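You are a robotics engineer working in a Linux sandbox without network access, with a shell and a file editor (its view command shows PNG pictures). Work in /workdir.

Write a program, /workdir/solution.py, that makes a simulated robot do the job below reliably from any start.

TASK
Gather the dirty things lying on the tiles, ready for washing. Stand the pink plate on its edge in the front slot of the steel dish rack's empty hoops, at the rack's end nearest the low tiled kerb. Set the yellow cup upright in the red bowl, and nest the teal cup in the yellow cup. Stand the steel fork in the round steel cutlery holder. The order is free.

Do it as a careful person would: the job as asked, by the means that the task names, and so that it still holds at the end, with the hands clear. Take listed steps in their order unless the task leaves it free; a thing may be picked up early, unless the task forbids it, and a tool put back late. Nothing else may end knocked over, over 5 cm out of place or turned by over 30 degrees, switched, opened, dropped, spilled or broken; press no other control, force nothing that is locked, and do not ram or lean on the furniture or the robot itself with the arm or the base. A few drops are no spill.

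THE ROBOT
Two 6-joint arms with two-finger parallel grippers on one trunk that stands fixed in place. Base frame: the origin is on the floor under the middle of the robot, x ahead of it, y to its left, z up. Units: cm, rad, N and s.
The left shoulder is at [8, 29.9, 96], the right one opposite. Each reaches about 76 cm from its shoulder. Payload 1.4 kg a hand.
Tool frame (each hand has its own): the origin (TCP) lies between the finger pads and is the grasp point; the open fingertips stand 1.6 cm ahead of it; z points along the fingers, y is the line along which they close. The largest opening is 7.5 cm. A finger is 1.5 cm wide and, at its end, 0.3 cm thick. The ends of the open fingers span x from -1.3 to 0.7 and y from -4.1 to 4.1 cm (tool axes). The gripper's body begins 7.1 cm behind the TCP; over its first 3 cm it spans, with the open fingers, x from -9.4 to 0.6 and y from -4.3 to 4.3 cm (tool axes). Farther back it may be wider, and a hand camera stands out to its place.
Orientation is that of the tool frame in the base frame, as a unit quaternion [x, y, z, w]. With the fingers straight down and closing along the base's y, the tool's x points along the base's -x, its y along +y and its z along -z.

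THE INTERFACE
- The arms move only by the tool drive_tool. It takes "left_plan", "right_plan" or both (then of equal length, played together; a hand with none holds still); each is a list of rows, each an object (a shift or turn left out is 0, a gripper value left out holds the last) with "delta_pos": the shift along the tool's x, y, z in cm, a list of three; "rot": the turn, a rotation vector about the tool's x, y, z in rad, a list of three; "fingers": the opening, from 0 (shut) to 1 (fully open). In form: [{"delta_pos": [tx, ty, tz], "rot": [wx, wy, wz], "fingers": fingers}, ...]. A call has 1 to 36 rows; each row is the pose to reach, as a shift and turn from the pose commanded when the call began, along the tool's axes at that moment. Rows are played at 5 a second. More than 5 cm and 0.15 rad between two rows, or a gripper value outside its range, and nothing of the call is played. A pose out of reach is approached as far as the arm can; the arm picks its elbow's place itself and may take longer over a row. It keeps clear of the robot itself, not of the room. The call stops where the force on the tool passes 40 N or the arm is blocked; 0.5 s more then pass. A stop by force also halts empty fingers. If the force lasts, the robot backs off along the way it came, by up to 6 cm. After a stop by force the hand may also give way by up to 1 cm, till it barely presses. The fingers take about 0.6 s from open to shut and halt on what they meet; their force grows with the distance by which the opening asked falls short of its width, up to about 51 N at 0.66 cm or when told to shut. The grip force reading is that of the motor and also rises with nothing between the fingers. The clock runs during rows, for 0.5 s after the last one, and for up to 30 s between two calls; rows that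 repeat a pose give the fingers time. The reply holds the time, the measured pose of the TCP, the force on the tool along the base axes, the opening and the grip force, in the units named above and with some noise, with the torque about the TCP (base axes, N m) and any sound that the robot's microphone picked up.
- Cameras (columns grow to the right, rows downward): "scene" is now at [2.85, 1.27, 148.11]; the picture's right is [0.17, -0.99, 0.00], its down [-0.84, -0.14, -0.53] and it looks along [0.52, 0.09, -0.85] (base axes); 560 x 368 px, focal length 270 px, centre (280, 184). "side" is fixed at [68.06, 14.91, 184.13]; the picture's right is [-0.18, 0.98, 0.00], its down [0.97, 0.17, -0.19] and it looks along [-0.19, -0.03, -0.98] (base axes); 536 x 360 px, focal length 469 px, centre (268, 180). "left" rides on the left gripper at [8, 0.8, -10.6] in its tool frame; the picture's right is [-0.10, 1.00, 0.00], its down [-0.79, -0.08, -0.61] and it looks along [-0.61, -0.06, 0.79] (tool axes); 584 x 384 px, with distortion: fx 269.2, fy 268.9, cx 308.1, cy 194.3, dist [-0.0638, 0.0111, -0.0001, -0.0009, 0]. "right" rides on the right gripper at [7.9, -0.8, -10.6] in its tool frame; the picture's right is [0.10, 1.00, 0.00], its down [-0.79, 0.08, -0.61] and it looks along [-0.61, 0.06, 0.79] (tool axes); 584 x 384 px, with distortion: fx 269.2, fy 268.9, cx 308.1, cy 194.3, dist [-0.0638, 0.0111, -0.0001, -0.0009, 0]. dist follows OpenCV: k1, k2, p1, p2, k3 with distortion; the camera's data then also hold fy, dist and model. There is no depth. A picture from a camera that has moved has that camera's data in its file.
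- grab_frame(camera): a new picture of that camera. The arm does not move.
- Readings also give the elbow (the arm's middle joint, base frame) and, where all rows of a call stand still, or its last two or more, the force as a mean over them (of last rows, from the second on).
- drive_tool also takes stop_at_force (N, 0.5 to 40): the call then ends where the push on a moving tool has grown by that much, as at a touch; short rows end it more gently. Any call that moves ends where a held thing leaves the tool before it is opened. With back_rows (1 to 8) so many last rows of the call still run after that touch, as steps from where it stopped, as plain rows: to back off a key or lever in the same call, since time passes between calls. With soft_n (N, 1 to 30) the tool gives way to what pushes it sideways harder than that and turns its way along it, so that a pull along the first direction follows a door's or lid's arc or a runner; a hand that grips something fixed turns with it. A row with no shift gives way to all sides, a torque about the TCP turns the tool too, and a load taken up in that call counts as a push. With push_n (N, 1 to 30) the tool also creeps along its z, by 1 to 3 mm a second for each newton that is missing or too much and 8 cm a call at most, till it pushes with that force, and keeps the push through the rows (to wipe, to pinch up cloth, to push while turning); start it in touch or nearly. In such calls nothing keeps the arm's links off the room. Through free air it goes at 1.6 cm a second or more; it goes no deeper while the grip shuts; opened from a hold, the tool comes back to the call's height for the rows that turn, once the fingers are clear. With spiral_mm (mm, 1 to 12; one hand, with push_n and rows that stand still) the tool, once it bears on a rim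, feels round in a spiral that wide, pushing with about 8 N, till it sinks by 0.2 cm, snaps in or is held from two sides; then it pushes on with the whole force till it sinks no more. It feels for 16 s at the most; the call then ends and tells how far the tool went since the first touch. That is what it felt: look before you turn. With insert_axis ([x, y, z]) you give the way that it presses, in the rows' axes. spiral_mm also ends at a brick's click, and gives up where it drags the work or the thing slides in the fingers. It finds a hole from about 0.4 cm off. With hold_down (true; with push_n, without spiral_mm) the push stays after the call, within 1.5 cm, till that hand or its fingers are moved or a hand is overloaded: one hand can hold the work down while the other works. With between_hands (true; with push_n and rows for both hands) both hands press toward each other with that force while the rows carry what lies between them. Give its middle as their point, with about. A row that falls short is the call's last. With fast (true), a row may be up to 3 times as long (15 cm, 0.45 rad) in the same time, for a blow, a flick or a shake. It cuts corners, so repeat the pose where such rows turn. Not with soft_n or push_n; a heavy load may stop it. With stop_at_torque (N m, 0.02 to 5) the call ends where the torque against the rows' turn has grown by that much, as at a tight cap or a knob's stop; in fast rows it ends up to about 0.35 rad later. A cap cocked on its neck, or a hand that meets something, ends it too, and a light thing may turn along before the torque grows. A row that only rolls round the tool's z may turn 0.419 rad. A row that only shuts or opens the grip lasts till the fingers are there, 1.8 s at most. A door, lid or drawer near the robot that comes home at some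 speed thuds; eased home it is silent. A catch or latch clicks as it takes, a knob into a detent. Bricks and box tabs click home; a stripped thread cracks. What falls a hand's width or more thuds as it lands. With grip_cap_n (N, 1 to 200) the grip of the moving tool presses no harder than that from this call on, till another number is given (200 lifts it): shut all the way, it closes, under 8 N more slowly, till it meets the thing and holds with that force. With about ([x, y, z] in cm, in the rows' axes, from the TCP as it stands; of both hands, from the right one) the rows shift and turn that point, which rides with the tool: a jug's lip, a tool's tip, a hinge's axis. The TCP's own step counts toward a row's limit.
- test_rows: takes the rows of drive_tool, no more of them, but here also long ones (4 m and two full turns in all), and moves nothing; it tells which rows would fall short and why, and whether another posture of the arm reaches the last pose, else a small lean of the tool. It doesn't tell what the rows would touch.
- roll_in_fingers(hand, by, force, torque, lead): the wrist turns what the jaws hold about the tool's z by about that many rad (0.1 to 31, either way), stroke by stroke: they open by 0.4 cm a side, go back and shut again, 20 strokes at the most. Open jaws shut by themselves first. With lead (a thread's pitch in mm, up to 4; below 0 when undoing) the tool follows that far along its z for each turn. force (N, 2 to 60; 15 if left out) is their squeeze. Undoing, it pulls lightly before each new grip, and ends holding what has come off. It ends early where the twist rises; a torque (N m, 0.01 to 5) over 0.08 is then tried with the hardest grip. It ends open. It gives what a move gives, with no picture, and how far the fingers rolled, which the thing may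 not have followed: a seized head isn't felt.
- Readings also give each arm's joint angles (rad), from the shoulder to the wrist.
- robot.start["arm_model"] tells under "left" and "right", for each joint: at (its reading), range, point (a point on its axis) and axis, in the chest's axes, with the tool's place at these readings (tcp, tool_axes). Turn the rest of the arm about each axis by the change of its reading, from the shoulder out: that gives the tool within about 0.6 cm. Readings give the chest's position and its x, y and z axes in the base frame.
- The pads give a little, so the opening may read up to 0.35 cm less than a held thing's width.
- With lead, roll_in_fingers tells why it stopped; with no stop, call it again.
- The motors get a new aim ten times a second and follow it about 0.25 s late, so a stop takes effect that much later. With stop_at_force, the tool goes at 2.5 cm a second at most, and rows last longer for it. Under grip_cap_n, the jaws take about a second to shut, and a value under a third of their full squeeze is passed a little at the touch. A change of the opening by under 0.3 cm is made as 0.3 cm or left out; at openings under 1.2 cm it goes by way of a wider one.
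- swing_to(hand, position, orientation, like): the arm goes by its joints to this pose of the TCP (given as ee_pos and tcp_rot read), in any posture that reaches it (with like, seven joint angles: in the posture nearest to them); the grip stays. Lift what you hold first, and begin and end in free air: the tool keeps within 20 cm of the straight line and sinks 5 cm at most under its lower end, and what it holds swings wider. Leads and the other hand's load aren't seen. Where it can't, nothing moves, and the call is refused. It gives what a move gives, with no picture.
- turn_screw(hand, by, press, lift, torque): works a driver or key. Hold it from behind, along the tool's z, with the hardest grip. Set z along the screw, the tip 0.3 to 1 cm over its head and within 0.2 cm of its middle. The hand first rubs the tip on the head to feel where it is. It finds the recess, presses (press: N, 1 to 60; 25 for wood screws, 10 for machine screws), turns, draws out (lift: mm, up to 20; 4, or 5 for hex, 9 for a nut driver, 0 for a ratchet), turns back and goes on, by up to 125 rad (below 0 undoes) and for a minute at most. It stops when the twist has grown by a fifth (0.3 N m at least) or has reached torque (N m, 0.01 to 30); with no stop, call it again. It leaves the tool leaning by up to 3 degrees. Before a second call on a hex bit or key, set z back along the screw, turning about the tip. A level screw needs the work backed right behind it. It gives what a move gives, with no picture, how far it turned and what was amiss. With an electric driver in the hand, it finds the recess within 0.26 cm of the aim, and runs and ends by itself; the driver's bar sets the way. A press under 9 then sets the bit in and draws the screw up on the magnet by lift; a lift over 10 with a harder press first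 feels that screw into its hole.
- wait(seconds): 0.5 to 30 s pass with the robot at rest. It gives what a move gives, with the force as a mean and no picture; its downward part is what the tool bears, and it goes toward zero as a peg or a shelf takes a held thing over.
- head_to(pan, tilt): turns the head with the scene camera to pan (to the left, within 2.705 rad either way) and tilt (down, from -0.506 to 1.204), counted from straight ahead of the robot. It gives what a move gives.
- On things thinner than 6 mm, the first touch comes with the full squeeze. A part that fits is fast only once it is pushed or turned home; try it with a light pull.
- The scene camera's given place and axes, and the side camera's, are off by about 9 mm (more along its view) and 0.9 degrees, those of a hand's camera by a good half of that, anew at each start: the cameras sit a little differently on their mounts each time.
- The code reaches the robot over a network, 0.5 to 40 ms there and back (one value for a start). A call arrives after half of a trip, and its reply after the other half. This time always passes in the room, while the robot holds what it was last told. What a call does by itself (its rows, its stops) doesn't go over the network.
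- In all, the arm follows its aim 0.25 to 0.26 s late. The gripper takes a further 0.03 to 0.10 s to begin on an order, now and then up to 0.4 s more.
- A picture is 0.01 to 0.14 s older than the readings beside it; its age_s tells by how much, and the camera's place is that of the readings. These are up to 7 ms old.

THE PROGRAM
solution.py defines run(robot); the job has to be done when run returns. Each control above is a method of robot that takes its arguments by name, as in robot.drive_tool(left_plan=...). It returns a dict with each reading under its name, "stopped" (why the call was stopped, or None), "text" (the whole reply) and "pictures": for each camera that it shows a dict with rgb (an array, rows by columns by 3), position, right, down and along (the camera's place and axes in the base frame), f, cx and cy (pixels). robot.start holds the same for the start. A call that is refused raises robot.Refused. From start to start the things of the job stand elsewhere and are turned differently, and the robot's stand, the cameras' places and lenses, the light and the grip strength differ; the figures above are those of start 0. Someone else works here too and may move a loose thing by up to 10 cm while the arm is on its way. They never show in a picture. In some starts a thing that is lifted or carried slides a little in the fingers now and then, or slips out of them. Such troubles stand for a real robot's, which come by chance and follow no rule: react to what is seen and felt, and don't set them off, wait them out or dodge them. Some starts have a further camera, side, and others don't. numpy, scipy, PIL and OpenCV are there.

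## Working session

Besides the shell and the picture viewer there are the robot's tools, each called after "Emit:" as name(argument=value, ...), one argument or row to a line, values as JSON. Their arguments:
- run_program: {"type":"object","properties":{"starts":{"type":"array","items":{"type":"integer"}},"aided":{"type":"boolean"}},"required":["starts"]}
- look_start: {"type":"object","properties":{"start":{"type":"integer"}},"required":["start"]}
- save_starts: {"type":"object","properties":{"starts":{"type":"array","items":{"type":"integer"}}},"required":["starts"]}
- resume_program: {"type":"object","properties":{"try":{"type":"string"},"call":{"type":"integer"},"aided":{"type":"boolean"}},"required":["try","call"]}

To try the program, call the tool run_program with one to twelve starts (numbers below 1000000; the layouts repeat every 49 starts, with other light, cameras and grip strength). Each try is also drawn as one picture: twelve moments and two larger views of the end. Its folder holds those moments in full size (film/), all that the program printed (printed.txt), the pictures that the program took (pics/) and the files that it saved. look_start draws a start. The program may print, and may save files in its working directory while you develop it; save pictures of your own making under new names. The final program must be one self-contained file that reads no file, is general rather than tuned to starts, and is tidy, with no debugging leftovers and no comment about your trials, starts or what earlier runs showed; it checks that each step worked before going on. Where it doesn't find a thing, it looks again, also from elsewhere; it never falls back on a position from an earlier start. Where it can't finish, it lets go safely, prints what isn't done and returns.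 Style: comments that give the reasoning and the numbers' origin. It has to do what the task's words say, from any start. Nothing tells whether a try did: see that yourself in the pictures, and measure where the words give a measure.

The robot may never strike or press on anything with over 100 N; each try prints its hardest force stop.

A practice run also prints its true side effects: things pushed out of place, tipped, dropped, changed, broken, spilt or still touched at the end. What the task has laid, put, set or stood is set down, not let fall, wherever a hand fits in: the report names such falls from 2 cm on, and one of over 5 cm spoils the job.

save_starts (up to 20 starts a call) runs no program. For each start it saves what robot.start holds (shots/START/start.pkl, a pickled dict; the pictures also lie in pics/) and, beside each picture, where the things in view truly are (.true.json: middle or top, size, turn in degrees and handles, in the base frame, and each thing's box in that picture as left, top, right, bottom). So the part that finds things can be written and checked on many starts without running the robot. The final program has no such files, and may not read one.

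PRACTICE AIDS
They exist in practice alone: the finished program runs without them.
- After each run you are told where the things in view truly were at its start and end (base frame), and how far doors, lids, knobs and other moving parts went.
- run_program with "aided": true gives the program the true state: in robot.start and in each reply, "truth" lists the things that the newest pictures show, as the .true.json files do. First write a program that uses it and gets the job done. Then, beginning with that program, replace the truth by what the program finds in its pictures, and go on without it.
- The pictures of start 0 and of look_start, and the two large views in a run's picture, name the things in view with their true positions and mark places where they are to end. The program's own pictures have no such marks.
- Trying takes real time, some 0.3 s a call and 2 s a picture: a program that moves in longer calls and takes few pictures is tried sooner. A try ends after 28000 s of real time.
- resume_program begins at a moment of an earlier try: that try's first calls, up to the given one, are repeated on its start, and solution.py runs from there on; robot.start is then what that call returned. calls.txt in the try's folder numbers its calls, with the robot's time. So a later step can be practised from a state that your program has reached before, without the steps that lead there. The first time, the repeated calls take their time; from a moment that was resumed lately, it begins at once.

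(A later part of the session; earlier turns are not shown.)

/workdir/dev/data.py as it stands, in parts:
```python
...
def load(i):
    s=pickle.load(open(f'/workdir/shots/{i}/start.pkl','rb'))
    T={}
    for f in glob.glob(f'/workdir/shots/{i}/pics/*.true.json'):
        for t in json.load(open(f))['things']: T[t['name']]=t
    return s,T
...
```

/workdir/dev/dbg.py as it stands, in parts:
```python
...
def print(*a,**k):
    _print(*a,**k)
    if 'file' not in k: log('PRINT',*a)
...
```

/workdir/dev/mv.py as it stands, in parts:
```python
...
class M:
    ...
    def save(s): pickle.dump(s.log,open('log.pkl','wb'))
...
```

```bash
cd /workdir && cat src/p3_things.py src/p3b_steel.py
```

```text
# --------------------------------------------------------------------------------------------
# The loose things. A thing's frame has its origin in the middle of its underside, z up.
# --------------------------------------------------------------------------------------------
class Thing:
    """Points on its outside, spheres that fill it, and its pose in the room if that is known."""

    def __init__(self, name, points, spheres=None):
        self.name, self.points, self.spheres = name, points, spheres
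        self.pose = None


class Round(Thing):
    """A round thing, given by rings (radius, height) and, if it has one, by its colour."""

    def __init__(self, name, rings, hues=None, saturation=None, spheres=None):
        super().__init__(name, np.vstack([circle(radius, z) for radius, z in rings]), spheres)
        self.hues, self.saturation = hues, saturation
        self.radius, self.height = np.max(rings, 0)
        self.middle = np.array([0, 0, self.height / 2])

    def coloured(self, view):
        """Its colour's pixels. The limit is half its usual saturation, so edges come out true."""
        hue, saturation, value = view.hsv
        mask = (((hue - self.hues[0]) % 360 < self.hues[1] - self.hues[0])
                & (saturation > self.saturation) & (value > 35)).astype(np.uint8)
        return cv2.morphologyEx(mask, cv2.MORPH_OPEN, cv2.getStructuringElement(cv2.MORPH_CROSS, (3, 3)))


def convex_mask(view, points):
    mask = np.zeros(view.grey.shape, np.uint8)
    pixels = view.project(points)
    pixels = pixels[pixels[:, 0] != -999]
    if len(pixels) > 2:
        cv2.fillConvexPoly(mask, cv2.convexHull(np.round(pixels).astype(np.int32)), 1)
    return mask


def hand_mask(view, tool, gap):
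    """The pixels of a hand picture that the fingers and their slide take up."""
    finger = np.vstack([FINGER_OUTLINE, (0.5, 0, -7), (-9, 0, -7)]) + (0, gap / 2, 0)
    slide = np.array(list(itertools.product((-9.4, 0.7), (-5, 5), (-6.9, -9))))
    parts = [convex_mask(view, carry(tool, part)) for part in (finger, finger * (1, -1, 1), slide)]
    return cv2.dilate(np.max(parts, 0), np.ones((5, 5))) > 0


# How far a pose may be off (shift and turn): on a level surface, or free in the air.
SLIDING = np.array([3.0, 3.0, 0, 0, 0, 0.5])
LOOSE = np.array([2.0, 2.0, 2.0, 0.4, 0.4, 0.4])


def outline(view, thing, pose, count=90):
    """Evenly spaced points on a thing's outline, in its frame, and 1 cm outward there in pixels."""
    pixels = view.project(carry(pose, thing.points))
    ahead = np.flatnonzero(pixels[:, 0] != -999)
    if len(ahead) < 12:
        return None
    corners = thing.points[ahead[cv2.convexHull(pixels[ahead].astype(np.float32), returnPoints=False)[:, 0]]]
    corners = np.vstack([corners, corners[:1]])
    run = np.r_[0, np.cumsum(np.linalg.norm(np.diff(corners, axis=0), axis=1))]
    points = np.column_stack([np.interp(np.arange(count) * run[-1] / count, run, c) for c in corners.T])
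    pixels = view.project(carry(pose, points))
    way = np.roll(pixels, -1, 0) - np.roll(pixels, 1, 0) + 1e-9
    scale = view.focal[0] / np.maximum(carry(inverse(view.pose) @ pose, points)[:, 2], 1)
    return points, way[:, ::-1] * (1, -1) * (scale / np.linalg.norm(way, axis=1))[:, None]


def colour_edges(colour, pixels, outward, reach):
    """How far (cm) outside each pixel the colour ends, NaN if not within reach; and where it goes on."""
    steps = np.linspace(-reach, reach, 41)
    across = lookup(colour, pixels + steps[:, None, None] * outward) - 0.5
    falling = (across[:-1] > 0) & (across[1:] <= 0)
    last, each = 39 - falling[::-1].argmax(0), np.arange(len(pixels))
    inner, outer = across[last, each], across[last + 1, each]
    drop = np.where(falling.any(0), inner - outer, np.nan)
    return steps[last] + inner / drop * reach / 20, across[-1] > 0


def fit_outline(views, thing, pose, spread):
    """Moves a pose until the thing's outline lies on the edge of its colour in all views.

    Stretches that are hidden, or that touch something of the same colour, drop out.
    Returns the pose and the share of the outline that fits, summed over the views.
    """
    colours = [cv2.GaussianBlur(thing.coloured(view).astype(np.float32), (0, 0), 0.7) for view in views]
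    x = np.zeros(6)

    def seen(view, points, x):
        return view.project(carry(nudge(pose, thing.middle, x * spread), points))

    for reach in (3.0, 3.0, 2.0, 2.0, 1.2, 1.2, 0.7, 0.7, 0.7):
        information, pull, share = np.eye(6), -x, 0.0
        for view, colour in zip(views, colours):
            found = outline(view, thing, nudge(pose, thing.middle, x * spread))
            if found is None:
                continue
            points, outward = found
            scale = np.linalg.norm(outward, axis=1)
            miss, beyond = colour_edges(colour, seen(view, points, x), outward, reach)
            share += np.mean(np.abs(miss) < 0.12 + 1 / scale) - 0.5 * beyond.mean()
            # An edge inside the outline may be that of something in front, so it counts for less.
            weight = np.nan_to_num(1 / (1 + (miss / (np.where(miss < 0, 0.25, 0.5) * reach)) ** 2) ** 2)
            slope = jacobian(lambda x: (seen(view, points, x) * outward).sum(1) / scale ** 2, x)
            weighted = slope.T * weight / 0.3 ** 2
            information, pull = information + weighted @ slope, pull + weighted @ np.nan_to_num(miss)
        x = x + np.linalg.solve(information, pull)
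    return nudge(pose, thing.middle, x * spread), share


def on_counter(point):
    """The stretch of counter in front of the rack, where the job's things can be."""
    return COUNTER_EDGE - 3 < point[0] < -9 and -52 < point[1] < 36


def colour_spots(views, thing, height=None):
    """Places over the tiles where a patch of the thing's colour shows, the largest first."""
    patches = []
    for view in views:
        _, _, stats, middles = cv2.connectedComponentsWithStats(thing.coloured(view))
        for area, middle in zip(stats[1:, cv2.CC_STAT_AREA], middles[1:]):
            spot = view.on_level(middle, TILES + (height or 0.6 * thing.height))[0]
            size = area * (np.linalg.norm(spot - view.pose[:3, 3]) / view.focal[0]) ** 2
            if size > 3 and on_counter(spot):
                patches.append((size, *spot[:2]))
    spots = []
    for _, *spot in sorted(patches, reverse=True):
        if all(math.dist(spot, other) > 4 for other in spots):
            spots.append(spot)
    return spots[:3]


def best_fit(views, thing, poses, spread):
    return max((fit_outline(views, thing, pose, spread) for pose in poses),
               key=lambda fit: fit[1], default=(None, 0.0))


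def tumbled(views, thing):
    """Poses to start from for a thing that may have fallen any way round, also onto something."""
    ways = [(0, 0), (180, 0)] + [(tilt, yaw) for tilt in (40, 85) for yaw in range(0, 360, 45)]
    return [shift(*spot, TILES + height) @ turn(2, yaw * DEG) @ turn(1, tilt * DEG) @ shift(*-thing.middle)
            for height in (3.5, 8) for spot in colour_spots(views, thing, height)[:2] for tilt, yaw in ways]


def on_tiles(thing, spot, yaw, tilt):
    """A round thing that touches the tiles, its middle over the spot and its axis tilted toward yaw."""
    turned = turn(2, yaw) @ turn(1, tilt) @ shift(*-thing.middle)
    return shift(*spot, TILES - carry(turned, thing.points)[:, 2].min()) @ turned


def settled(thing, pose):
    """The pose nearest to this one in which the thing stands, lies or stands upside down on the tiles."""
    tilt = min((0, LYING, math.pi), key=lambda tilt: abs(math.cos(tilt) - pose[2, 2]))
    return on_tiles(thing, carry(pose, thing.middle)[:2], math.atan2(pose[1, 2], pose[0, 2]), tilt)


LYING = 80 * DEG                               # a lying cup's taper raises its axis by 10 degrees
CUP_RINGS = [(2.45, 0), (2.8, 1), (3.2, 3), (3.45, 5), (3.72, 8.05)]
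BOWL_RINGS = [(3.7, 0), (5.2, 1), (6.0, 2), (6.7, 4), (7.9, 6.5)]
PLATE_RINGS = [(5.5, 0), (10.8, 3.3), (10.75, 3.45)]
HOLDER_RINGS = [(4.9, 0), (4.9, 6), (4.9, 9), (5.0, 11.5)]
CUP_SPHERES = np.array([(0, 0, 2.4, 2.9), (0, 0, 5.3, 3.7)])
PLATE_SPHERES = np.array([(*point, 1.5) for point in circle(9.3, 2.7, 16)]
                         + [(*point, 2.0) for point in circle(5.3, 1.7, 8)])


# Steel has no colour of its own, so the holder and the fork are found by their shapes.
HOLDER_RIM, HOLDER_TOP, HOLDER_FLOOR = 4.85, 86.5, 75.4


def search_holder(view, dishes):
    """Finds the holder by its rim, a thin bright ring; returns its pose and a score up to 1.

    Only the edges' directions count, not their strength, so dim light does no harm.
    """
    cell = 0.2
    xs, ys = np.arange(COUNTER_EDGE - 3, -11, cell), np.arange(-57, 30, cell)
    points = grid(xs, ys, HOLDER_TOP)
    grey = np.where(np.max([dish.coloured(view) for dish in dishes], 0), np.nan, view.grey)
    plan, sight = view.sample(grey, points), view.pose[:3, 3] - points
    plan[sight[..., 2] < 0.5 * np.linalg.norm(sight, axis=-1)] = np.nan      # too flat a view
    slope = np.nan_to_num(np.stack(np.gradient(cv2.GaussianBlur(plan, (5, 5), 0.8), cell), -1))
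    strength = np.linalg.norm(slope, axis=-1) + 1e-6

    def moved(image, offset):
        move = np.array([[1, 0, -offset[1] / cell], [0, 1, -offset[0] / cell]])
        return cv2.warpAffine(image, move, image.shape[::-1])

    radii = HOLDER_RIM * np.array([0.96, 1, 1.04])           # from close by, a small error in height shows
    scores = np.zeros((len(radii), *plan.shape))
    for way in circle(1, count=32)[:, :2]:
        rising = (slope @ way / strength) ** 15 * strength / (strength + 0.2)
        for score, radius in zip(scores, radii):
            score += 2 * moved(rising, way * (radius - 0.25))
            score -= np.minimum(moved(rising, way * (radius + 0.25)), 0)
    _, i, j = np.unravel_index(scores.argmax(), scores.shape)
    return shift(xs[i], ys[j], TILES), scores.max() / (3 * 32)


# The fork's frame: origin on the tiles under its middle, x toward the tines.
FORK_X = (-9.7, -8.5, -5.0, -1.0, 1.0, 2.0, 3.0, 4.0, 5.0, 6.0, 7.5, 9.7)
FORK_HEIGHT = (0.35, 0.2, 0.5, 1.0, 1.15, 1.0, 0.75, 0.45, 0.2, 0.25, 0.6, 2.0)
FORK_WIDTH = (0.9, 1.0, 0.92, 0.55, 0.46, 0.95, 1.85, 2.45, 2.5, 2.42, 2.36, 2.22)


def fork_points(x, across=0.0, beyond=0.0):
    """Points at x along the fork; across runs from -1 to 1 between its edges, beyond adds cm."""
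    x, across, beyond = np.broadcast_arrays(x, across, beyond)
    y = across * np.interp(x, FORK_X, FORK_WIDTH) / 2 + beyond
    return np.stack([x, y, np.interp(x, FORK_X, FORK_HEIGHT)], -1)


FORK_POINTS = fork_points(np.linspace(-9.7, 9.7, 40)[:, None], (-1, 1)).reshape(-1, 3)
FORK_SPHERES = np.array([(*point, 1.2) for point in fork_points(np.linspace(-8.7, 8.7, 9))])


def resting(roll):
    """The fork rolled about its length, and pitched so that its middle lies as low as it can."""
    poses = [turn(1, pitch * DEG) @ turn(0, roll) for pitch in np.arange(-8, 8, 0.25)]
    poses = [shift(z=0.2 - carry(pose, FORK_POINTS)[:, 2].min()) @ pose for pose in poses]
    return min(poses, key=lambda pose: pose[2, 3])


FORK_RESTS = [resting(roll * DEG) for roll in (0, 180, 99, -99)]     # face up, face down, on edge
FORK_ODDS = (1, 0.93, 0.88, 0.88)              # weights for their scores: face up is by far the likeliest
FORK_CLUE = 0.25                               # stains that are no fork score up to 0.22


def level(pose):
    """The frame on the tiles under a fork, turned as it is."""
    return shift(*pose[:2, 3], TILES) @ turn(2, math.atan2(pose[1, 0], pose[0, 0]))


def way_up(pose):
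    """Which of its rests a fork is in."""
    return inverse(level(pose)) @ pose


def slides(xs, ys, yaws):
    return np.array([shift(x, y) @ turn(2, yaw) for x, y, yaw in itertools.product(xs, ys, yaws)])


def rust(view):
    """How much each pixel looks like the brown stain on the tines, from 0 to 1."""
    red, green, blue = np.log(view.rgb.astype(np.float32) + 12).transpose(2, 0, 1)
    warm, yellow = red - green, green - blue
    grey = np.hypot(warm, yellow) < 0.2        # the camera's colour cast shows on grey things
    warm, yellow = warm - np.median(warm[grey]), yellow - np.median(yellow[grey])
    return np.clip((warm + yellow / 2 - 0.08) / 0.25, 0, 1) * (yellow > -0.03) * (yellow < 1.5 * warm + 0.05)


def fork_track(view, poses, stations):
    """Pixels of the fork's spine at these x, the steps from there to its edge, and 1 cm outward."""
    points = np.stack([fork_points(stations), fork_points(stations, 1), fork_points(stations + 0.3)])
    points = np.einsum("pij,ksj->kpsi", poses[:, :3, :3], points) + poses[:, None, :3, 3]
    spine, edge, ahead = view.project(points)
    normal = (ahead - spine)[..., ::-1] * (1, -1)
    normal *= np.where(((edge - spine) * normal).sum(-1, keepdims=True) < 0, -1, 1)
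    scale = view.focal[0] / np.linalg.norm(points[0] - view.pose[:3, 3], axis=-1, keepdims=True)
    return spine, edge - spine, normal * scale / (np.linalg.norm(normal, axis=-1, keepdims=True) + 1e-9)


def tine_score(view, stain, poses):
    """How much more stain there is on the tines of a fork at each pose than around them, up to 1."""
    spine, edge, outward = fork_track(view, poses, np.array([3.0, 5.0, 5.8, 6.6, 7.4, 8.2, 9.0, 10.7]))
    inside = np.nan_to_num([lookup(stain, spine + k * edge) for k in np.linspace(-0.8, 0.8, 6)]).mean(0)
    beside = np.nan_to_num([lookup(stain, spine + k * (edge + 0.5 * outward)) for k in (-1, 1)]).mean(0)
    return inside[:, 1:-1].mean(1) - 0.6 * beside[:, 1:-1].mean(1) - 0.4 * inside[:, [0, -1]].mean(1)


def handle_score(view, poses):
    """How clearly the handle shows at each pose, up to 1.

    It mirrors its surroundings, so piece by piece each edge is a step up or down. A piece has to
    be longer than the tiles' dots, and a dark one must not be a tile joint or the counter's edge.
    """
    spine, edge, outward = fork_track(view, poses, np.arange(-9.3, 3.5, 0.4))
    steps = np.nan_to_num([lookup(view.grey, spine + k * 0.4 * edge)
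                           - lookup(view.grey, spine + k * (edge + 0.35 * outward)) for k in (-1, 1)])
    steps = np.stack([steps[..., :-2], steps[..., 1:-1], steps[..., 2:]])
    behind = view.on_level(spine[:, 1:-1], TILES).reshape(*steps.shape[2:], 3)
    off_lines = np.min([np.abs(behind[..., axis] - place) for axis, place, _, _ in TILE_JOINTS]
                       + [behind[..., 0] - COUNTER_EDGE], 0) > 0.4
    contrast = np.maximum(np.maximum(steps.min(0), -steps.max(0) * off_lines), 0)
    return np.tanh(contrast.min(0) / 0.15).mean(1)


def best_fork(view, stain, poses):
    tines = tine_score(view, stain, poses)
    likely = np.argsort(tines)[-1500:]
    score = np.sqrt(np.maximum(tines[likely], 0)) * handle_score(view, poses[likely])
    return poses[likely[score.argmax()]], score.max()


def search_fork(view, others, rest):
    """Tries every brown patch on the tiles, but on no other thing, as the tines of a fork resting so."""
    view = copy.copy(view)
    for thing in others:
        if thing.pose is not None:
            view.grey = np.where(convex_mask(view, carry(thing.pose, thing.points * 1.08)), np.nan, view.grey)
    size = 1 + 2 * round(0.3 * view.focal[0] / (view.pose[2, 3] - TILES))      # bridges the tines' gaps
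    stain = cv2.morphologyEx(rust(view) * ~np.isnan(view.grey), cv2.MORPH_CLOSE, np.ones((size, size)))
    count, _, stats, middles = cv2.connectedComponentsWithStats((stain > 0.4).astype(np.uint8))
    five = np.arange(-2, 3)
    turns = slides([0], [0], np.arange(0, 360, 1.5) * DEG)[:, None] @ slides((-1, 0, 1), five / 4, [0])
    moves = slides(five / 5, five / 10, five / 80)
    fits, tines = [(None, 0.0)], carry(rest, fork_points(6.5))
    for k in range(1, count):
        spot = view.on_level(middles[k], TILES + tines[2])[0]
        sight = view.pose[:3, 3] - spot
        area = stats[k, cv2.CC_STAT_AREA] * sight @ sight / view.focal[0] ** 2
        # The kerb is brown too, and a flat view foreshortens the handle too much.
        if 0.5 < area < 40 and on_counter(spot + (3, 0, 0)) and spot[1] < 23 and unit(sight)[2] > 0.5:
            poses = shift(*spot) @ turns @ shift(*-tines) @ rest
            pose, score = best_fork(view, stain, poses.reshape(-1, 4, 4))
            for _ in range(3):
                pose, score = best_fork(view, stain, level(pose) @ moves @ rest)
            fits.append((pose, score))
    return max(fits, key=lambda fit: fit[1])


def fork_edges(step):
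    """Points on the fork's edges, moved along them by step: 70 on tines and ends, then the two sides."""
    slits = np.outer((1, -1), (0.17, 0.41, 0.76)).ravel()
    return np.vstack([*fork_points(np.linspace(5.3, 9.5, 10)[:, None] + step, slits),
                      fork_points(-9.9, np.linspace(-0.5, 0.5, 4) + step),
                      fork_points(5.0, np.array([-0.65, -0.5, -0.08, 0.08, 0.5, 0.65]) + step),
                      *fork_points(np.arange(-9.4, 9.6, 0.3)[:, None] + step, (-1, 1))])


def fit_fork(view, pose, rest):
    """Lays a fork that rests so, and is within 2.5 cm of the pose, on the edges in a hand picture.

    Returns its pose and a score: 0.3 to 0.7 for the fork, about 0.2 for bare tiles.
    """
    cell, eye, edges = 0.08, view.pose[:3, 3], np.array([fork_edges(0), fork_edges(0.05)])
    points = grid(*(np.arange(-14, 14, cell) + middle for middle in pose[:2, 3]), TILES + 0.7)
    slopes = np.gradient(cv2.GaussianBlur(view.sample(view.grey, points), (5, 5), 0.8))
    # Squared as a complex number, a slope is the same whether the steel is brighter or darker.
    field = np.nan_to_num(slopes[0] + 1j * slopes[1]).T ** 2
    field = (np.dstack([field.real, field.imag]) / (np.abs(field)[..., None] + 0.04 ** 2)).astype(np.float32)

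    def scores(field, places):
        poses = places @ rest
        rays = edges[:, None] @ poses[:, :3, :3].transpose(0, 2, 1) + poses[:, None, :3, 3] - eye
        at, ahead = (eye - points[0, 0] + rays * (points[0, 0, 2] - eye[2]) / rays[..., 2:])[..., :2] / cell
        ways = np.exp(2j * np.angle((ahead - at) @ (1, 1j)))
        _, aside, above = carry(inverse(poses[len(poses) // 2]), eye)
        ways[:, :70] *= above ** 2 / (aside ** 2 + above ** 2)       # from the side the tines coincide
        return -(np.nan_to_num(lookup(field, at)) @ (1, -1j) * ways).real.mean(1)

    places = level(pose) @ slides(np.linspace(-2.2, 2.2, 5), np.linspace(-2.4, 2.4, 25), np.linspace(-0.3, 0.3, 21))
    moves = slides(np.linspace(-0.75, 0.75, 11), np.linspace(-0.1, 0.1, 5), np.linspace(-0.014, 0.014, 5))
    fits = []
    for place in places[np.argsort(scores(cv2.GaussianBlur(field, (0, 0), 1.2), places))[-4:]]:
        for _ in range(2):
            score = scores(field, place @ moves)
            place = place @ moves[score.argmax()]
        fits.append((place @ rest, score.max()))
    return max(fits, key=lambda fit: fit[1])
```

Emit:
run_program(
  starts=[83,34,15,115,17,16],
  aided=true,
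)

```text
start 83: the program ran to its end; ended at 261 s after 150 calls; force stops 0; side effects: none; picture: runs/026_start83/film.png
truly, at the start (base frame, cm): pink plate middle [53.7, -37.0, 76.7], turned 146.0 degrees; left front plate slot top [68.7, -59.9, 84.5], turned -132.0 degrees; yellow cup middle [41.7, -53.1, 79.0], turned -132.0 degrees; dirty bowl top [39.7, -16.6, 76.0], turned 62.0 degrees; teal cup middle [23.5, -50.9, 79.0], turned 147.0 degrees; dirty cup top [41.7, -53.1, 75.6], turned -132.0 degrees; fork middle [9.2, -46.7, 76.1], turned -121.0 degrees; spoon holder top [22.4, -66.5, 75.4], turned 140.0 degrees; red bowl middle [39.7, -16.6, 78.2], turned 62.0 degrees; steel spoon holder middle [22.4, -66.5, 80.8], turned 140.0 degrees
truly, at the end (base frame, cm): pink plate middle [69.5, -60.8, 94.4], turned -121.0 degrees; left front plate slot top [68.7, -59.9, 84.5], turned -132.0 degrees; yellow cup middle [40.3, -16.2, 80.0], turned -144.0 degrees; dirty bowl top [39.7, -16.6, 76.0], turned 62.0 degrees; teal cup middle [40.3, -16.2, 84.9], turned -108.0 degrees; dirty cup top [40.3, -16.2, 76.6], turned -144.0 degrees; fork middle [23.9, -67.8, 83.3], turned 136.0 degrees; spoon holder top [22.5, -66.6, 75.4], turned 140.0 degrees; steel spoon holder middle [22.5, -66.6, 80.8], turned 140.0 degrees; steel wok turner middle [9.0, -85.2, 85.1], turned 160.0 degrees; blue scouring sponge middle [35.9, -72.2, 75.9]; big wash pot middle [-0.1, -82.1, 81.3], turned -145.0 degrees
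truly, parts that move: blue tap lever turns from 0 (shut) to 90 (open) degrees: 0 at the start, 0 to 0 on the way, 0 at the end
All four things are in their places.

start 34: the program ran to its end; ended at 293 s after 165 calls; force stops 0; side effects: none; picture: runs/026_start34/film.png
truly, at the start (base frame, cm): pink plate middle [53.7, -37.0, 76.7], turned 146.0 degrees; left front plate slot top [68.7, -59.9, 84.5], turned -132.0 degrees; yellow cup middle [41.7, -53.1, 79.0], turned -132.0 degrees; dirty bowl top [39.7, -16.6, 76.0], turned 62.0 degrees; teal cup middle [23.5, -50.9, 79.0], turned 147.0 degrees; dirty cup top [41.7, -53.1, 75.6], turned -132.0 degrees; fork middle [9.2, -46.7, 76.1], turned -121.0 degrees; spoon holder top [22.4, -66.5, 75.4], turned 140.0 degrees; red bowl middle [39.7, -16.6, 78.2], turned 62.0 degrees; steel spoon holder middle [22.4, -66.5, 80.8], turned 140.0 degrees
truly, at the end (base frame, cm): pink plate middle [68.8, -60.5, 95.1], turned -138.0 degrees; left front plate slot top [68.7, -59.9, 84.5], turned -132.0 degrees; yellow cup middle [39.9, -16.6, 80.0], turned -139.0 degrees; dirty bowl top [39.7, -16.6, 76.0], turned 62.0 degrees; teal cup middle [39.9, -16.6, 84.7], turned -168.0 degrees; dirty cup top [39.9, -16.6, 76.6], turned -139.0 degrees; fork middle [21.5, -68.1, 83.3], turned 55.0 degrees; spoon holder top [22.4, -66.6, 75.4], turned 140.0 degrees; steel spoon holder middle [22.4, -66.6, 80.8], turned 140.0 degrees; steel wok turner middle [9.0, -85.2, 85.1], turned 160.0 degrees; blue scouring sponge middle [35.9, -72.2, 75.9]; big wash pot middle [-0.1, -82.1, 81.3], turned -145.0 degrees
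truly, parts that move: blue tap lever turns from 0 (shut) to 90 (open) degrees: 0 at the start, 0 to 0 on the way, 0 at the end
teal cup: the fingers missed the teal cup
All four things are in their places.

start 15: the program ran to its end; ended at 222 s after 118 calls; force stops 0; side effects: none; picture: runs/026_start15/film.png
truly, at the start (base frame, cm): pink plate middle [49.9, 18.2, 76.7], turned 2.0 degrees; left front plate slot top [76.2, 11.5, 84.5], turned -87.0 degrees; yellow cup middle [52.3, -2.8, 79.0], turned -87.0 degrees; dirty bowl top [26.4, 24.5, 76.0], turned -91.0 degrees; teal cup middle [41.4, -0.5, 79.0], turned -113.0 degrees; dirty cup top [52.3, -2.8, 75.6], turned -87.0 degrees; fork middle [25.4, -6.2, 76.1], turned -31.0 degrees; spoon holder top [46.8, -15.1, 75.4], turned -87.0 degrees; red bowl middle [26.4, 24.5, 78.2], turned -91.0 degrees; steel spoon holder middle [46.8, -15.1, 80.8], turned -87.0 degrees; steel wok turner middle [51.9, -48.7, 85.1], turned -155.0 degrees; big wash pot middle [43.2, -52.9, 81.3], turned -100.0 degrees; blue scouring sponge middle [61.7, -20.4, 75.9]; small white bowl middle [77.2, -14.1, 92.6], turned 13.0 degrees; mint green pan middle [76.0, -13.5, 88.8], turned 155.0 degrees
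truly, at the end (base frame, cm): pink plate middle [77.5, 11.4, 94.4], turned 117.0 degrees; left front plate slot top [76.2, 11.5, 84.5], turned -87.0 degrees; yellow cup middle [27.2, 25.0, 80.0], turned 16.0 degrees; dirty bowl top [26.4, 24.5, 76.0], turned -91.0 degrees; teal cup middle [27.2, 25.0, 84.5], turned -35.0 degrees; dirty cup top [27.2, 25.0, 76.6], turned 16.0 degrees; fork middle [48.6, -15.1, 83.3], turned -178.0 degrees; spoon holder top [46.8, -15.1, 75.4], turned -88.0 degrees; red bowl middle [26.4, 24.5, 78.2], turned -91.0 degrees; big wash pot middle [43.2, -52.9, 81.3], turned -100.0 degrees; steel wok turner middle [51.9, -48.7, 85.1], turned -155.0 degrees; white soap tub middle [44.3, -82.3, 107.6], turned 21.0 degrees
truly, parts that move: blue tap lever turns from 0 (shut) to 90 (open) degrees: 0 at the start, 0 to 0 on the way, 0 at the end
All four things are in their places.

start 115: the program ran to its end; ended at 244 s after 123 calls; force stops 0; side effects: none; picture: runs/026_start115/film.png
truly, at the start (base frame, cm): pink plate middle [45.5, 28.6, 76.7], turned -46.0 degrees; left front plate slot top [71.6, 44.0, 84.5], turned -46.0 degrees; yellow cup middle [58.0, 15.6, 79.0], turned -59.0 degrees; dirty bowl top [29.8, 13.3, 76.0], turned 38.0 degrees; teal cup middle [50.4, 8.7, 79.0], turned -134.0 degrees; dirty cup top [58.0, 15.6, 75.6], turned -59.0 degrees; fork middle [55.1, -12.3, 76.1], turned -75.0 degrees; spoon holder top [71.3, 1.8, 75.4], turned 138.0 degrees; plaster chip middle [28.6, 81.8, 75.1], turned 24.0 degrees
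truly, at the end (base frame, cm): pink plate middle [72.6, 44.8, 94.4], turned -66.0 degrees; left front plate slot top [71.6, 44.0, 84.5], turned -46.0 degrees; yellow cup middle [29.7, 13.8, 80.0], turned -160.0 degrees; dirty bowl top [29.8, 13.3, 76.0], turned 38.0 degrees; teal cup middle [29.7, 13.8, 84.5], turned -134.0 degrees; dirty cup top [29.7, 13.8, 76.6], turned -160.0 degrees; fork middle [73.2, 1.3, 83.3], turned 161.0 degrees; spoon holder top [71.4, 1.8, 75.4], turned 138.0 degrees
All four things are in their places.

start 17: the program ran to its end; ended at 267 s after 138 calls; force stops 0; side effects: none; picture: runs/026_start17/film.png
truly, at the start (base frame, cm): pink plate middle [45.5, 28.6, 76.7], turned -46.0 degrees; left front plate slot top [71.6, 44.0, 84.5], turned -46.0 degrees; yellow cup middle [58.0, 15.6, 79.0], turned -59.0 degrees; dirty bowl top [29.8, 13.3, 76.0], turned 38.0 degrees; teal cup middle [50.4, 8.7, 79.0], turned -134.0 degrees; dirty cup top [58.0, 15.6, 75.6], turned -59.0 degrees; fork middle [55.1, -12.3, 76.1], turned -75.0 degrees; spoon holder top [71.3, 1.8, 75.4], turned 138.0 degrees; red bowl middle [29.8, 13.3, 78.2], turned 38.0 degrees
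truly, at the end (base frame, cm): pink plate middle [72.6, 44.7, 94.4], turned -68.0 degrees; left front plate slot top [71.6, 44.0, 84.5], turned -46.0 degrees; yellow cup middle [30.2, 13.0, 80.0], turned -150.0 degrees; dirty bowl top [29.8, 13.3, 76.0], turned 38.0 degrees; teal cup middle [30.2, 13.0, 84.8], turned 164.0 degrees; dirty cup top [30.2, 13.0, 76.6], turned -150.0 degrees; fork middle [73.1, 1.3, 83.3], turned 162.0 degrees; spoon holder top [71.4, 1.8, 75.4], turned 138.0 degrees
All four things are in their places.

start 16: the program ran to its end; ended at 190 s after 122 calls; force stops 0; side effects: pot was pushed out of place; turner was pushed out of place; spoon holder was pushed out of place; picture: runs/026_start16/film.png
truly, at the start (base frame, cm): pink plate middle [51.0, 40.8, 76.7], turned -100.0 degrees; left front plate slot top [78.7, 35.5, 84.5], turned -86.0 degrees; yellow cup middle [55.1, 20.6, 79.0], turned -86.0 degrees; dirty bowl top [28.4, 34.3, 76.0], turned 7.0 degrees; teal cup middle [33.8, 15.1, 79.0], turned 102.0 degrees; dirty cup top [55.1, 20.6, 75.6], turned -86.0 degrees; fork middle [24.5, 13.0, 76.1], turned 83.0 degrees; spoon holder top [49.9, 8.2, 75.4], turned -86.0 degrees; big wash pot middle [47.3, -29.7, 81.3], turned -99.0 degrees; red bowl middle [28.4, 34.3, 78.2], turned 7.0 degrees; steel wok turner middle [55.8, -25.3, 85.1], turned -154.0 degrees; blue tap lever middle [38.6, -41.2, 120.2], turned to 0.0 degrees (shut 0.0, open 90.0); steel spoon holder middle [49.9, 8.2, 80.8], turned -86.0 degrees
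truly, at the end (base frame, cm): pink plate middle [79.9, 35.4, 94.4], turned 105.0 degrees; left front plate slot top [78.7, 35.5, 84.5], turned -86.0 degrees; yellow cup middle [29.2, 34.5, 80.0], turned -153.0 degrees; dirty bowl top [28.4, 34.3, 76.0], turned 7.0 degrees; teal cup middle [29.2, 34.5, 84.5], turned -153.0 degrees; dirty cup top [29.2, 34.5, 76.6], turned -153.0 degrees; fork middle [44.7, 29.5, 83.3], turned -134.0 degrees; spoon holder top [43.2, 28.4, 75.4], turned -91.0 degrees; red bowl middle [28.4, 34.3, 78.2], turned 7.0 degrees; steel spoon holder middle [43.2, 28.4, 80.8], turned -91.0 degrees; big wash pot middle [43.0, -2.3, 81.3], turned -48.0 degrees; blue tap lever middle [38.6, -41.2, 120.2], turned to 0.0 degrees (shut 0.0, open 90.0); steel wok turner middle [48.8, 2.3, 84.1], turned -127.0 degrees
truly, parts that move: blue tap lever turns from 0 (shut) to 90 (open) degrees: 0 at the start, 0 to 0 on the way, 0 at the end
fork: the right arm is held off the robot's own body
All four things are in their places.
```

```bash
cd /workdir && head -60 runs/026_start16/log.txt | cut -c1-220
```

```text
>survey
   t=5.3 left 12 rows at [-65.63  17.77 102.42] err [0.08 0.05 0.1 ] 0.8 deg F [2.7 2.7 2.1] gap 7.49 0.2 slack 0.08  
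      TRUE pink plate [-28.46   6.54  76.7 ] tilt 0 yaw -104 [75.0, 78.5] 
      TRUE yellow cup [-25.69 -13.89  79.  ] tilt 0 yaw -90 [75.0, 83.0] 
      TRUE teal cup [-47.3  -17.99  79.  ] tilt 0 yaw 98 [75.0, 83.0] 
      TRUE fork [-56.71 -19.49  76.1 ] tilt 0 yaw 79 [75.0, 77.2] 
      TRUE red bowl [-51.44   1.52  78.2 ] tilt 0 yaw 3 [75.0, 81.5] 
  overview 0
     red bowl ([-50.4, 2.1, 75.0], 10, 0) 
     teal cup ([-46.1, -17.3, 75.0], 3, 0) 
     yellow cup ([-24.5, -13.3, 75.0], 25, 0) 
     pink plate ([-27.3, 7.2, 75.0], 1, 0) 
     cutlery holder ([-30.4, -25.2, 75.0], 0, 0) 
     fork ([-55.7, -18.8, 75.0], 78, 0) 
>set_yellow
   t=10.5 left 18 rows at [-38.45 -10.38  91.93] err [0.16 0.23 0.25] 1.2 deg F [ 3.7 -0.6  1.7] gap 7.49 0.2 slack 0.32  
      TRUE steel spoon holder [-31.68 -25.92  80.8 ] tilt 0 yaw -90 [75.0, 86.5] 
  look 1 left sd 0.26
   t=12.5 left 5 rows at [-42.43  -4.22  87.86] err [ 0.27 -0.04 -0.13] 1.0 deg F [ 4.2 -1.1  0.6] gap 7.49 0.1 slack 0.67  
  look 2 left sd 0.24
   t=14.3 left 6 rows at [-42.36 -19.78  91.96] err [-0.22  0.19  0.28] 1.2 deg F [-6.5  3.9 -1.7] gap 7.49 0.0 slack 0.43  
  look 3 left sd 0.18
>reach_for left yellow cup 
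   t=17.3 left 10 rows at [-26.08 -10.34  87.95] err [-0.17 -0.22  0.25] 0.6 deg F [ 2.5 -0.9  1.1] gap 4.02 0.2 slack 0.53  
  look 4 left sd 0.22
>refit  yellow cup
     -> [-24.73 -13.03  75.4 ] 27
   t=18.2 left 2 rows at [-26.1  -10.03  85.92] err [ 0.21 -0.13  0.12] 0.6 deg F [-0.7 -1.   1.9] gap 4.02 0.1 slack 0.57  
   t=18.9 left 1 rows at [-26.17  -9.77  85.79] err [ 0.14  0.13 -0.01] 0.5 deg F [ 2.2 -1.3  2. ] gap 4.02 0.1 slack 0.57  
   t=20.0 left 3 rows at [-26.28  -9.83  82.85] err [0.03 0.07 0.26] 0.4 deg F [-0.5 -0.4  1.2] gap 4.02 0.0 slack 0.61  
   t=23.2 fingers 0 -> 0.43 25.6 [-26.27  -9.84  82.72] F [-0.3 -0.4  2.8]  
>lift left yellow cup 
   t=25.2 left 5 rows at [-26.8   -9.72  86.21] err [-0.53  0.12 -1.51] 2.1 deg F [-1.7  0.  -2.2] gap 0.43 23.9 slack 0.56  
   t=28.1 left 12 rows at [-47.72   4.54  92.08] err [ 0.24 -0.08  0.38] 1.0 deg F [3.6 0.2 2.6] gap 0.43 22.7 slack 0.67  
>look_in_hand left
      TRUE yellow cup [-50.87   1.08  88.1 ] tilt 1 yaw -157 [83.9, 92.2]   IN HAND est-true [0.73 1.   0.75] est tilt 1
  look 5 left sd 0.21
     held [ 2.56 -3.26  7.03] [-0.36 -0.02 -0.93] [-0.93 -0.01  0.36]
>refit  red bowl
     -> [-50.49   2.41  75.29] 10
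   t=29.9 left 6 rows at [-48.12   4.99  85.58] err [0.1  0.03 0.39] 1.0 deg F [ 1.  -1.3  3.7] gap 0.43 23.1 slack 0.66  
   t=30.6 left 1 rows at [-48.33   4.85  85.  ] err [-0.11 -0.11 -0.19] 0.6 deg F [-0.5 -1.3  0.1] gap 0.43 23.6 slack 0.66  
   t=31.3 left 1 rows at [-48.34   4.88  85.  ] err [-0.12 -0.08 -0.19] 0.5 deg F [-1.5 -0.4  0.2] gap 0.43 23.7 slack 0.66  
   t=32.0 left 1 rows at [-48.3    4.95  85.09] err [-0.09 -0.01 -0.1 ] 0.4 deg F [-2.3 -2.3 -0.5] gap 0.43 23.5 slack 0.67  
   t=33.1 left 3 rows at [-47.75   5.09  83.9 ] err [0.46 0.13 0.51] 0.8 deg F [-0.9  0.   2.8] gap 0.43 23.7 slack 0.64  
>let_go left 
   t=34.2 fingers 2.5 -> 2.54 0.1 [-47.77   5.13  83.86] F [-0.1  0.4  3.1]  
>back_out left
   t=35.7 left 5 rows at [-49.72   6.54  88.68] err [-0.4  -0.18 -0.76] 1.5 deg F [ 0.6 -1.3 -1.9] gap 2.54 0.1 slack 0.74  
   t=36.4 left 1 rows at [-49.27   6.73  89.48] err [0.06 0.01 0.05] 0.1 deg F [ 2.4  0.2 -1.2] gap 2.54 0.1 slack 0.73  
>survey
   t=40.3 left 17 rows at [-60.98  15.18 102.33] err [ 0.07 -0.02  0.08] 1.3 deg F [ 0.5 -0.9 -1. ] gap 2.54 0.0 slack 0.09  
      TRUE yellow cup [-50.63   1.56  80.  ] tilt 0 yaw -157 [76.0, 84.0] 
  overview 6
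     red bowl ([-50.5, 2.1, 75.3], 7, 0) 
     teal cup ([-46.1, -17.3, 75.0], 1, 0) 
     yellow cup ([-49.2, 2.5, 76.0], -4, 0) PLACED
     pink plate ([-27.3, 7.2, 75.0], 1, 0) 
     cutlery holder ([-30.4, -25.2, 75.0], 0, 0) 
     fork ([-55.7, -18.9, 75.0], 78, 0) 
```

View /workdir/runs/026_start16/film.png

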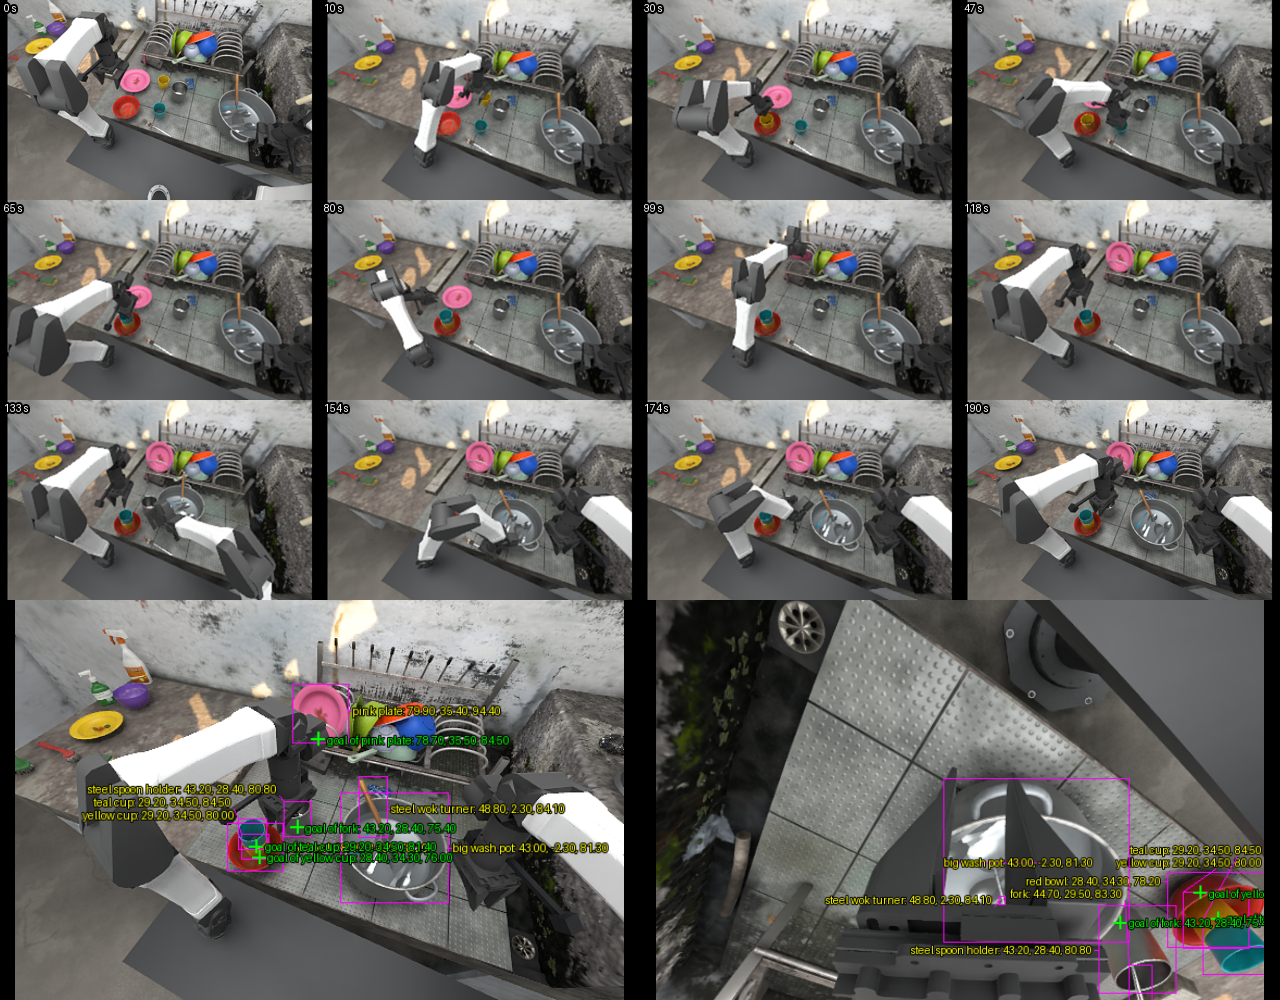

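```bash
cd /workdir && grep -n "stand_fork" runs/026_start16/log.txt; awk '/>stand_fork/{f=1} f{print}' runs/026_start16/log.txt | head -40 | cut -c1-260; grep -n "right" runs/026_start16/calls.txt | head -3 | cut -c1-400; cat dev/fake.py | head -80
```

```text
150:>stand_fork
169:!stand_fork: the right arm is held off the robot's own body
186:>stand_fork
>stand_fork
>move_fork   
   t=125.3 right 23 rows at [-39.37 -28.68  85.19] err [ 3.37 -8.26  0.13] 21.3 deg F [ -4.5 -18.2   5.6] gap 7.49 0.5 slack 0.79  
      TRUE steel spoon holder [-31.95 -20.8   80.8 ] tilt 0 yaw -94 [75.0, 86.5] 
  look 18 right sd 0.48
   t=127.0 right 4 rows at [-41.85 -19.5   85.8 ] err [-2.03 -0.34 -2.86] 5.1 deg F [ -2.6 -14.3  -7.3] gap 7.53 1.1 slack 0.73  
      TRUE steel spoon holder [-35.52  -7.94  80.8 ] tilt 1 yaw -86 [75.0, 86.7] 
  look 19 right sd 0.48
   t=129.2 right 8 rows at [-50.24 -18.92  90.03] err [-2.64  4.9   2.52] 20.7 deg F [ 0.  -1.5 -0.8] gap 7.49 0.0 slack 0.63  
      TRUE steel spoon holder [-36.03  -6.6   80.8 ] tilt 0 yaw -89 [75.0, 86.5] 
  look 20 right sd 0.52
   t=130.6 right 4 rows at [-42.54 -19.84  86.83] err [0.19 0.58 1.77] 2.2 deg F [-0.2 -0.3  3.7] gap 7.49 0.0 slack 0.78  
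  look 21 right sd 0.47
   t=133.5 right 11 rows at [-44.82 -16.34  86.32] err [ 3.36 -1.51  1.25] 6.9 deg F [ 0.3 -8.6  4.3] gap 7.49 0.0 slack 0.69  
  look 22 right sd 0.50
>reach_for right fork 
   t=135.2 right 6 rows at [-51.12 -21.33  86.31] err [5.98 4.37 2.81] 13.9 deg F [12.1  3.2  3.2] gap 2.89 4.6 slack 0.83  ["right hand out of reach, approached as far as the arm can: row 6 (row 6: the arm would meet the robot's body; short by 2.8 cm and 0.08
!reach_for: the right arm is held off the robot's own body
!move_fork: the right arm is held off the robot's own body
!stand_fork: the right arm is held off the robot's own body
PRINT fork: the right arm is held off the robot's own body
>recover
>survey
   t=138.2 right 13 rows at [-54.97 -53.65 100.22] err [ 2.26  2.57 -2.4 ] 16.4 deg F [-0.6  0.5 -1.9] gap 2.81 0.2 slack 0.01  ['right hand out of reach, approached as far as the arm can: row 12 (row 12: joint 4 at its end (1 is at the shoulder); short by 1.2
      TRUE steel spoon holder [-36.85  -5.25  80.8 ] tilt 0 yaw -95 [75.0, 86.5] 
  overview 23
>look_at  
   t=140.9 left 8 rows at [-53.68 -16.53  95.08] err [-0.12  0.01  0.23] 1.1 deg F [ 0.5  0.1 -0.7] gap 4.49 0.0 slack 0.17  
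  look 24 left sd 0.11
   t=145.5 left 13 rows at [-55.13  10.67 101.92] err [ 0.85 -0.01 -0.26] 1.0 deg F [0.7 1.4 1.2] gap 4.49 0.2 slack 0.10  
     red bowl ([-50.6, 2.0, 75.3], 14, 0) 
     teal cup ([-49.4, 2.5, 80.5], 0, 0) PLACED
     yellow cup ([-50.6, 2.0, 76.0], 0, 0) PLACED
     pink plate ([2.4, -0.4, 94.2], 1, 69) PLACED
     cutlery holder ([-35.6, -4.6, 75.0], 0, 0) 
     fork ([-55.6, -18.5, 75.0], 79, 0) 
>stand_fork
>reach_for left fork 
   t=151.3 left 23 rows at [-55.49 -17.13  83.84] err [-0.17 -0.2   0.16] 1.2 deg F [ 2.8 -3.   1. ] gap 2.96 0.1 slack 0.76  
  look 25 left sd 0.14
from lib import *
import lib
class FakeRobot:
    """ideal kinematic robot"""
    class Refused(Exception): pass
    def __init__(s,st): s.start=st; s.r=dict(st); s.rows=0; s.calls=0
    def drive_tool(s,left_plan=None,right_plan=None,**k):
        h,sd,rows=('left',1,left_plan) if left_plan else ('right',-1,right_plan)
        T=forward(sd,np.delete(s.r[h+'_joint angles'],2)); prev=T; s.r=dict(s.r); s.calls+=1
        for r in rows:
            P=T@twist(np.r_[r.get('delta_pos',[0]*3),r.get('rot',[0]*3)]); d=apart(P,prev); assert d[0]<5 and d[1]<.15,d; prev=P; s.rows+=1
            if 'fingers' in r: s.r[h+'_finger_gap']=max(.7,7.5*r['fingers']); s.r[h+'_grasp_force']=20
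        s.r[h+'_joint angles']=np.insert(backward(sd,P),2,0); s.r['stopped']=None; s.r['text']=''
        return s.r
    def head_to(s,**k): return s.r
def fakejob(i,cls=None):
    s,T=load(i); lib.fit_hand_camera=lambda v,g:(v.pose,1)
    j=(cls or Job)(FakeRobot(s)); j.base=trueroom(T); j.T=T
    for th,ns in ((j.plate,['pink plate']),(j.bowl,['red bowl','dirty bowl']),(j.yellow,['yellow cup']),(j.teal,['teal cup']),(j.holder,['steel spoon holder','spoon holder'])):
        t=T[[n for n in ns if n in T][0]]; c=carry(j.base,t.get('centre') or t['top']); th.pose=shift(c[0],c[1],75)
    t=T['fork']; j.fork.pose=j.base@shift(t['centre'][0],t['centre'][1],75)@turn(2,t['yaw']*DEG)
    return j
```

```bash
cd /workdir && python3 - <<'E'
import pickle,numpy as np
s=pickle.load(open('shots/16/start.pkl','rb'))
for k in s:
    if k.startswith('right'): print(k,s[k])
E
ls runs/026_start16/film runs/026_start16/pics | head -60; python3 - <<'E'
from PIL import Image
a=Image.open('/workdir/shots/16/pics/000_right.png');b=Image.open('/workdir/shots/16/pics/000_scene.png')
m=Image.new('RGB',(a.width+b.width,max(a.height,b.height)));m.paste(a,(0,0));m.paste(b,(a.width,0));m.save('/workdir/m0.png')
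E
```

```text
right_ee_pos [29.24, -37.79, 88.42]
right_tcp_rot [-0.004, 1.0, -0.003, 0.0]
right_force [-0.9, 0.4, -0.4]
right_torque [-0.03, 0.01, -0.03]
right_finger_gap 7.49
right_grasp_force 0.0
right_joint angles [-0.271, 0.127, 0.0, 2.079, 0.932, 1.578, -0.279]
right_elbow [11.19, -31.41, 122.19]
runs/026_start16/film:
00_0s.png
01_10s.png
02_30s.png
03_47s.png
04_65s.png
05_80s.png
06_99s.png
07_118s.png
08_133s.png
09_154s.png
10_174s.png
11_190s.png

runs/026_start16/pics:
000_left.json
000_left.png
000_right.json
000_right.png
000_scene.json
000_scene.png
000_side.json
000_side.png
004_scene.json
004_scene.png
007_left.json
007_left.png
009_left.json
009_left.png
011_left.json
011_left.png
014_left.json
014_left.png
022_left.json
022_left.png
034_scene.json
034_scene.png
038_left.json
038_left.png
047_left.json
047_left.png
054_scene.json
054_scene.png
056_left.json
056_left.png
059_left.json
059_left.png
061_left.json
061_left.png
063_left.json
063_left.png
065_left.json
065_left.png
068_left.json
068_left.png
077_left.json
077_left.png
098_scene.json
098_scene.png
101_right.json
```

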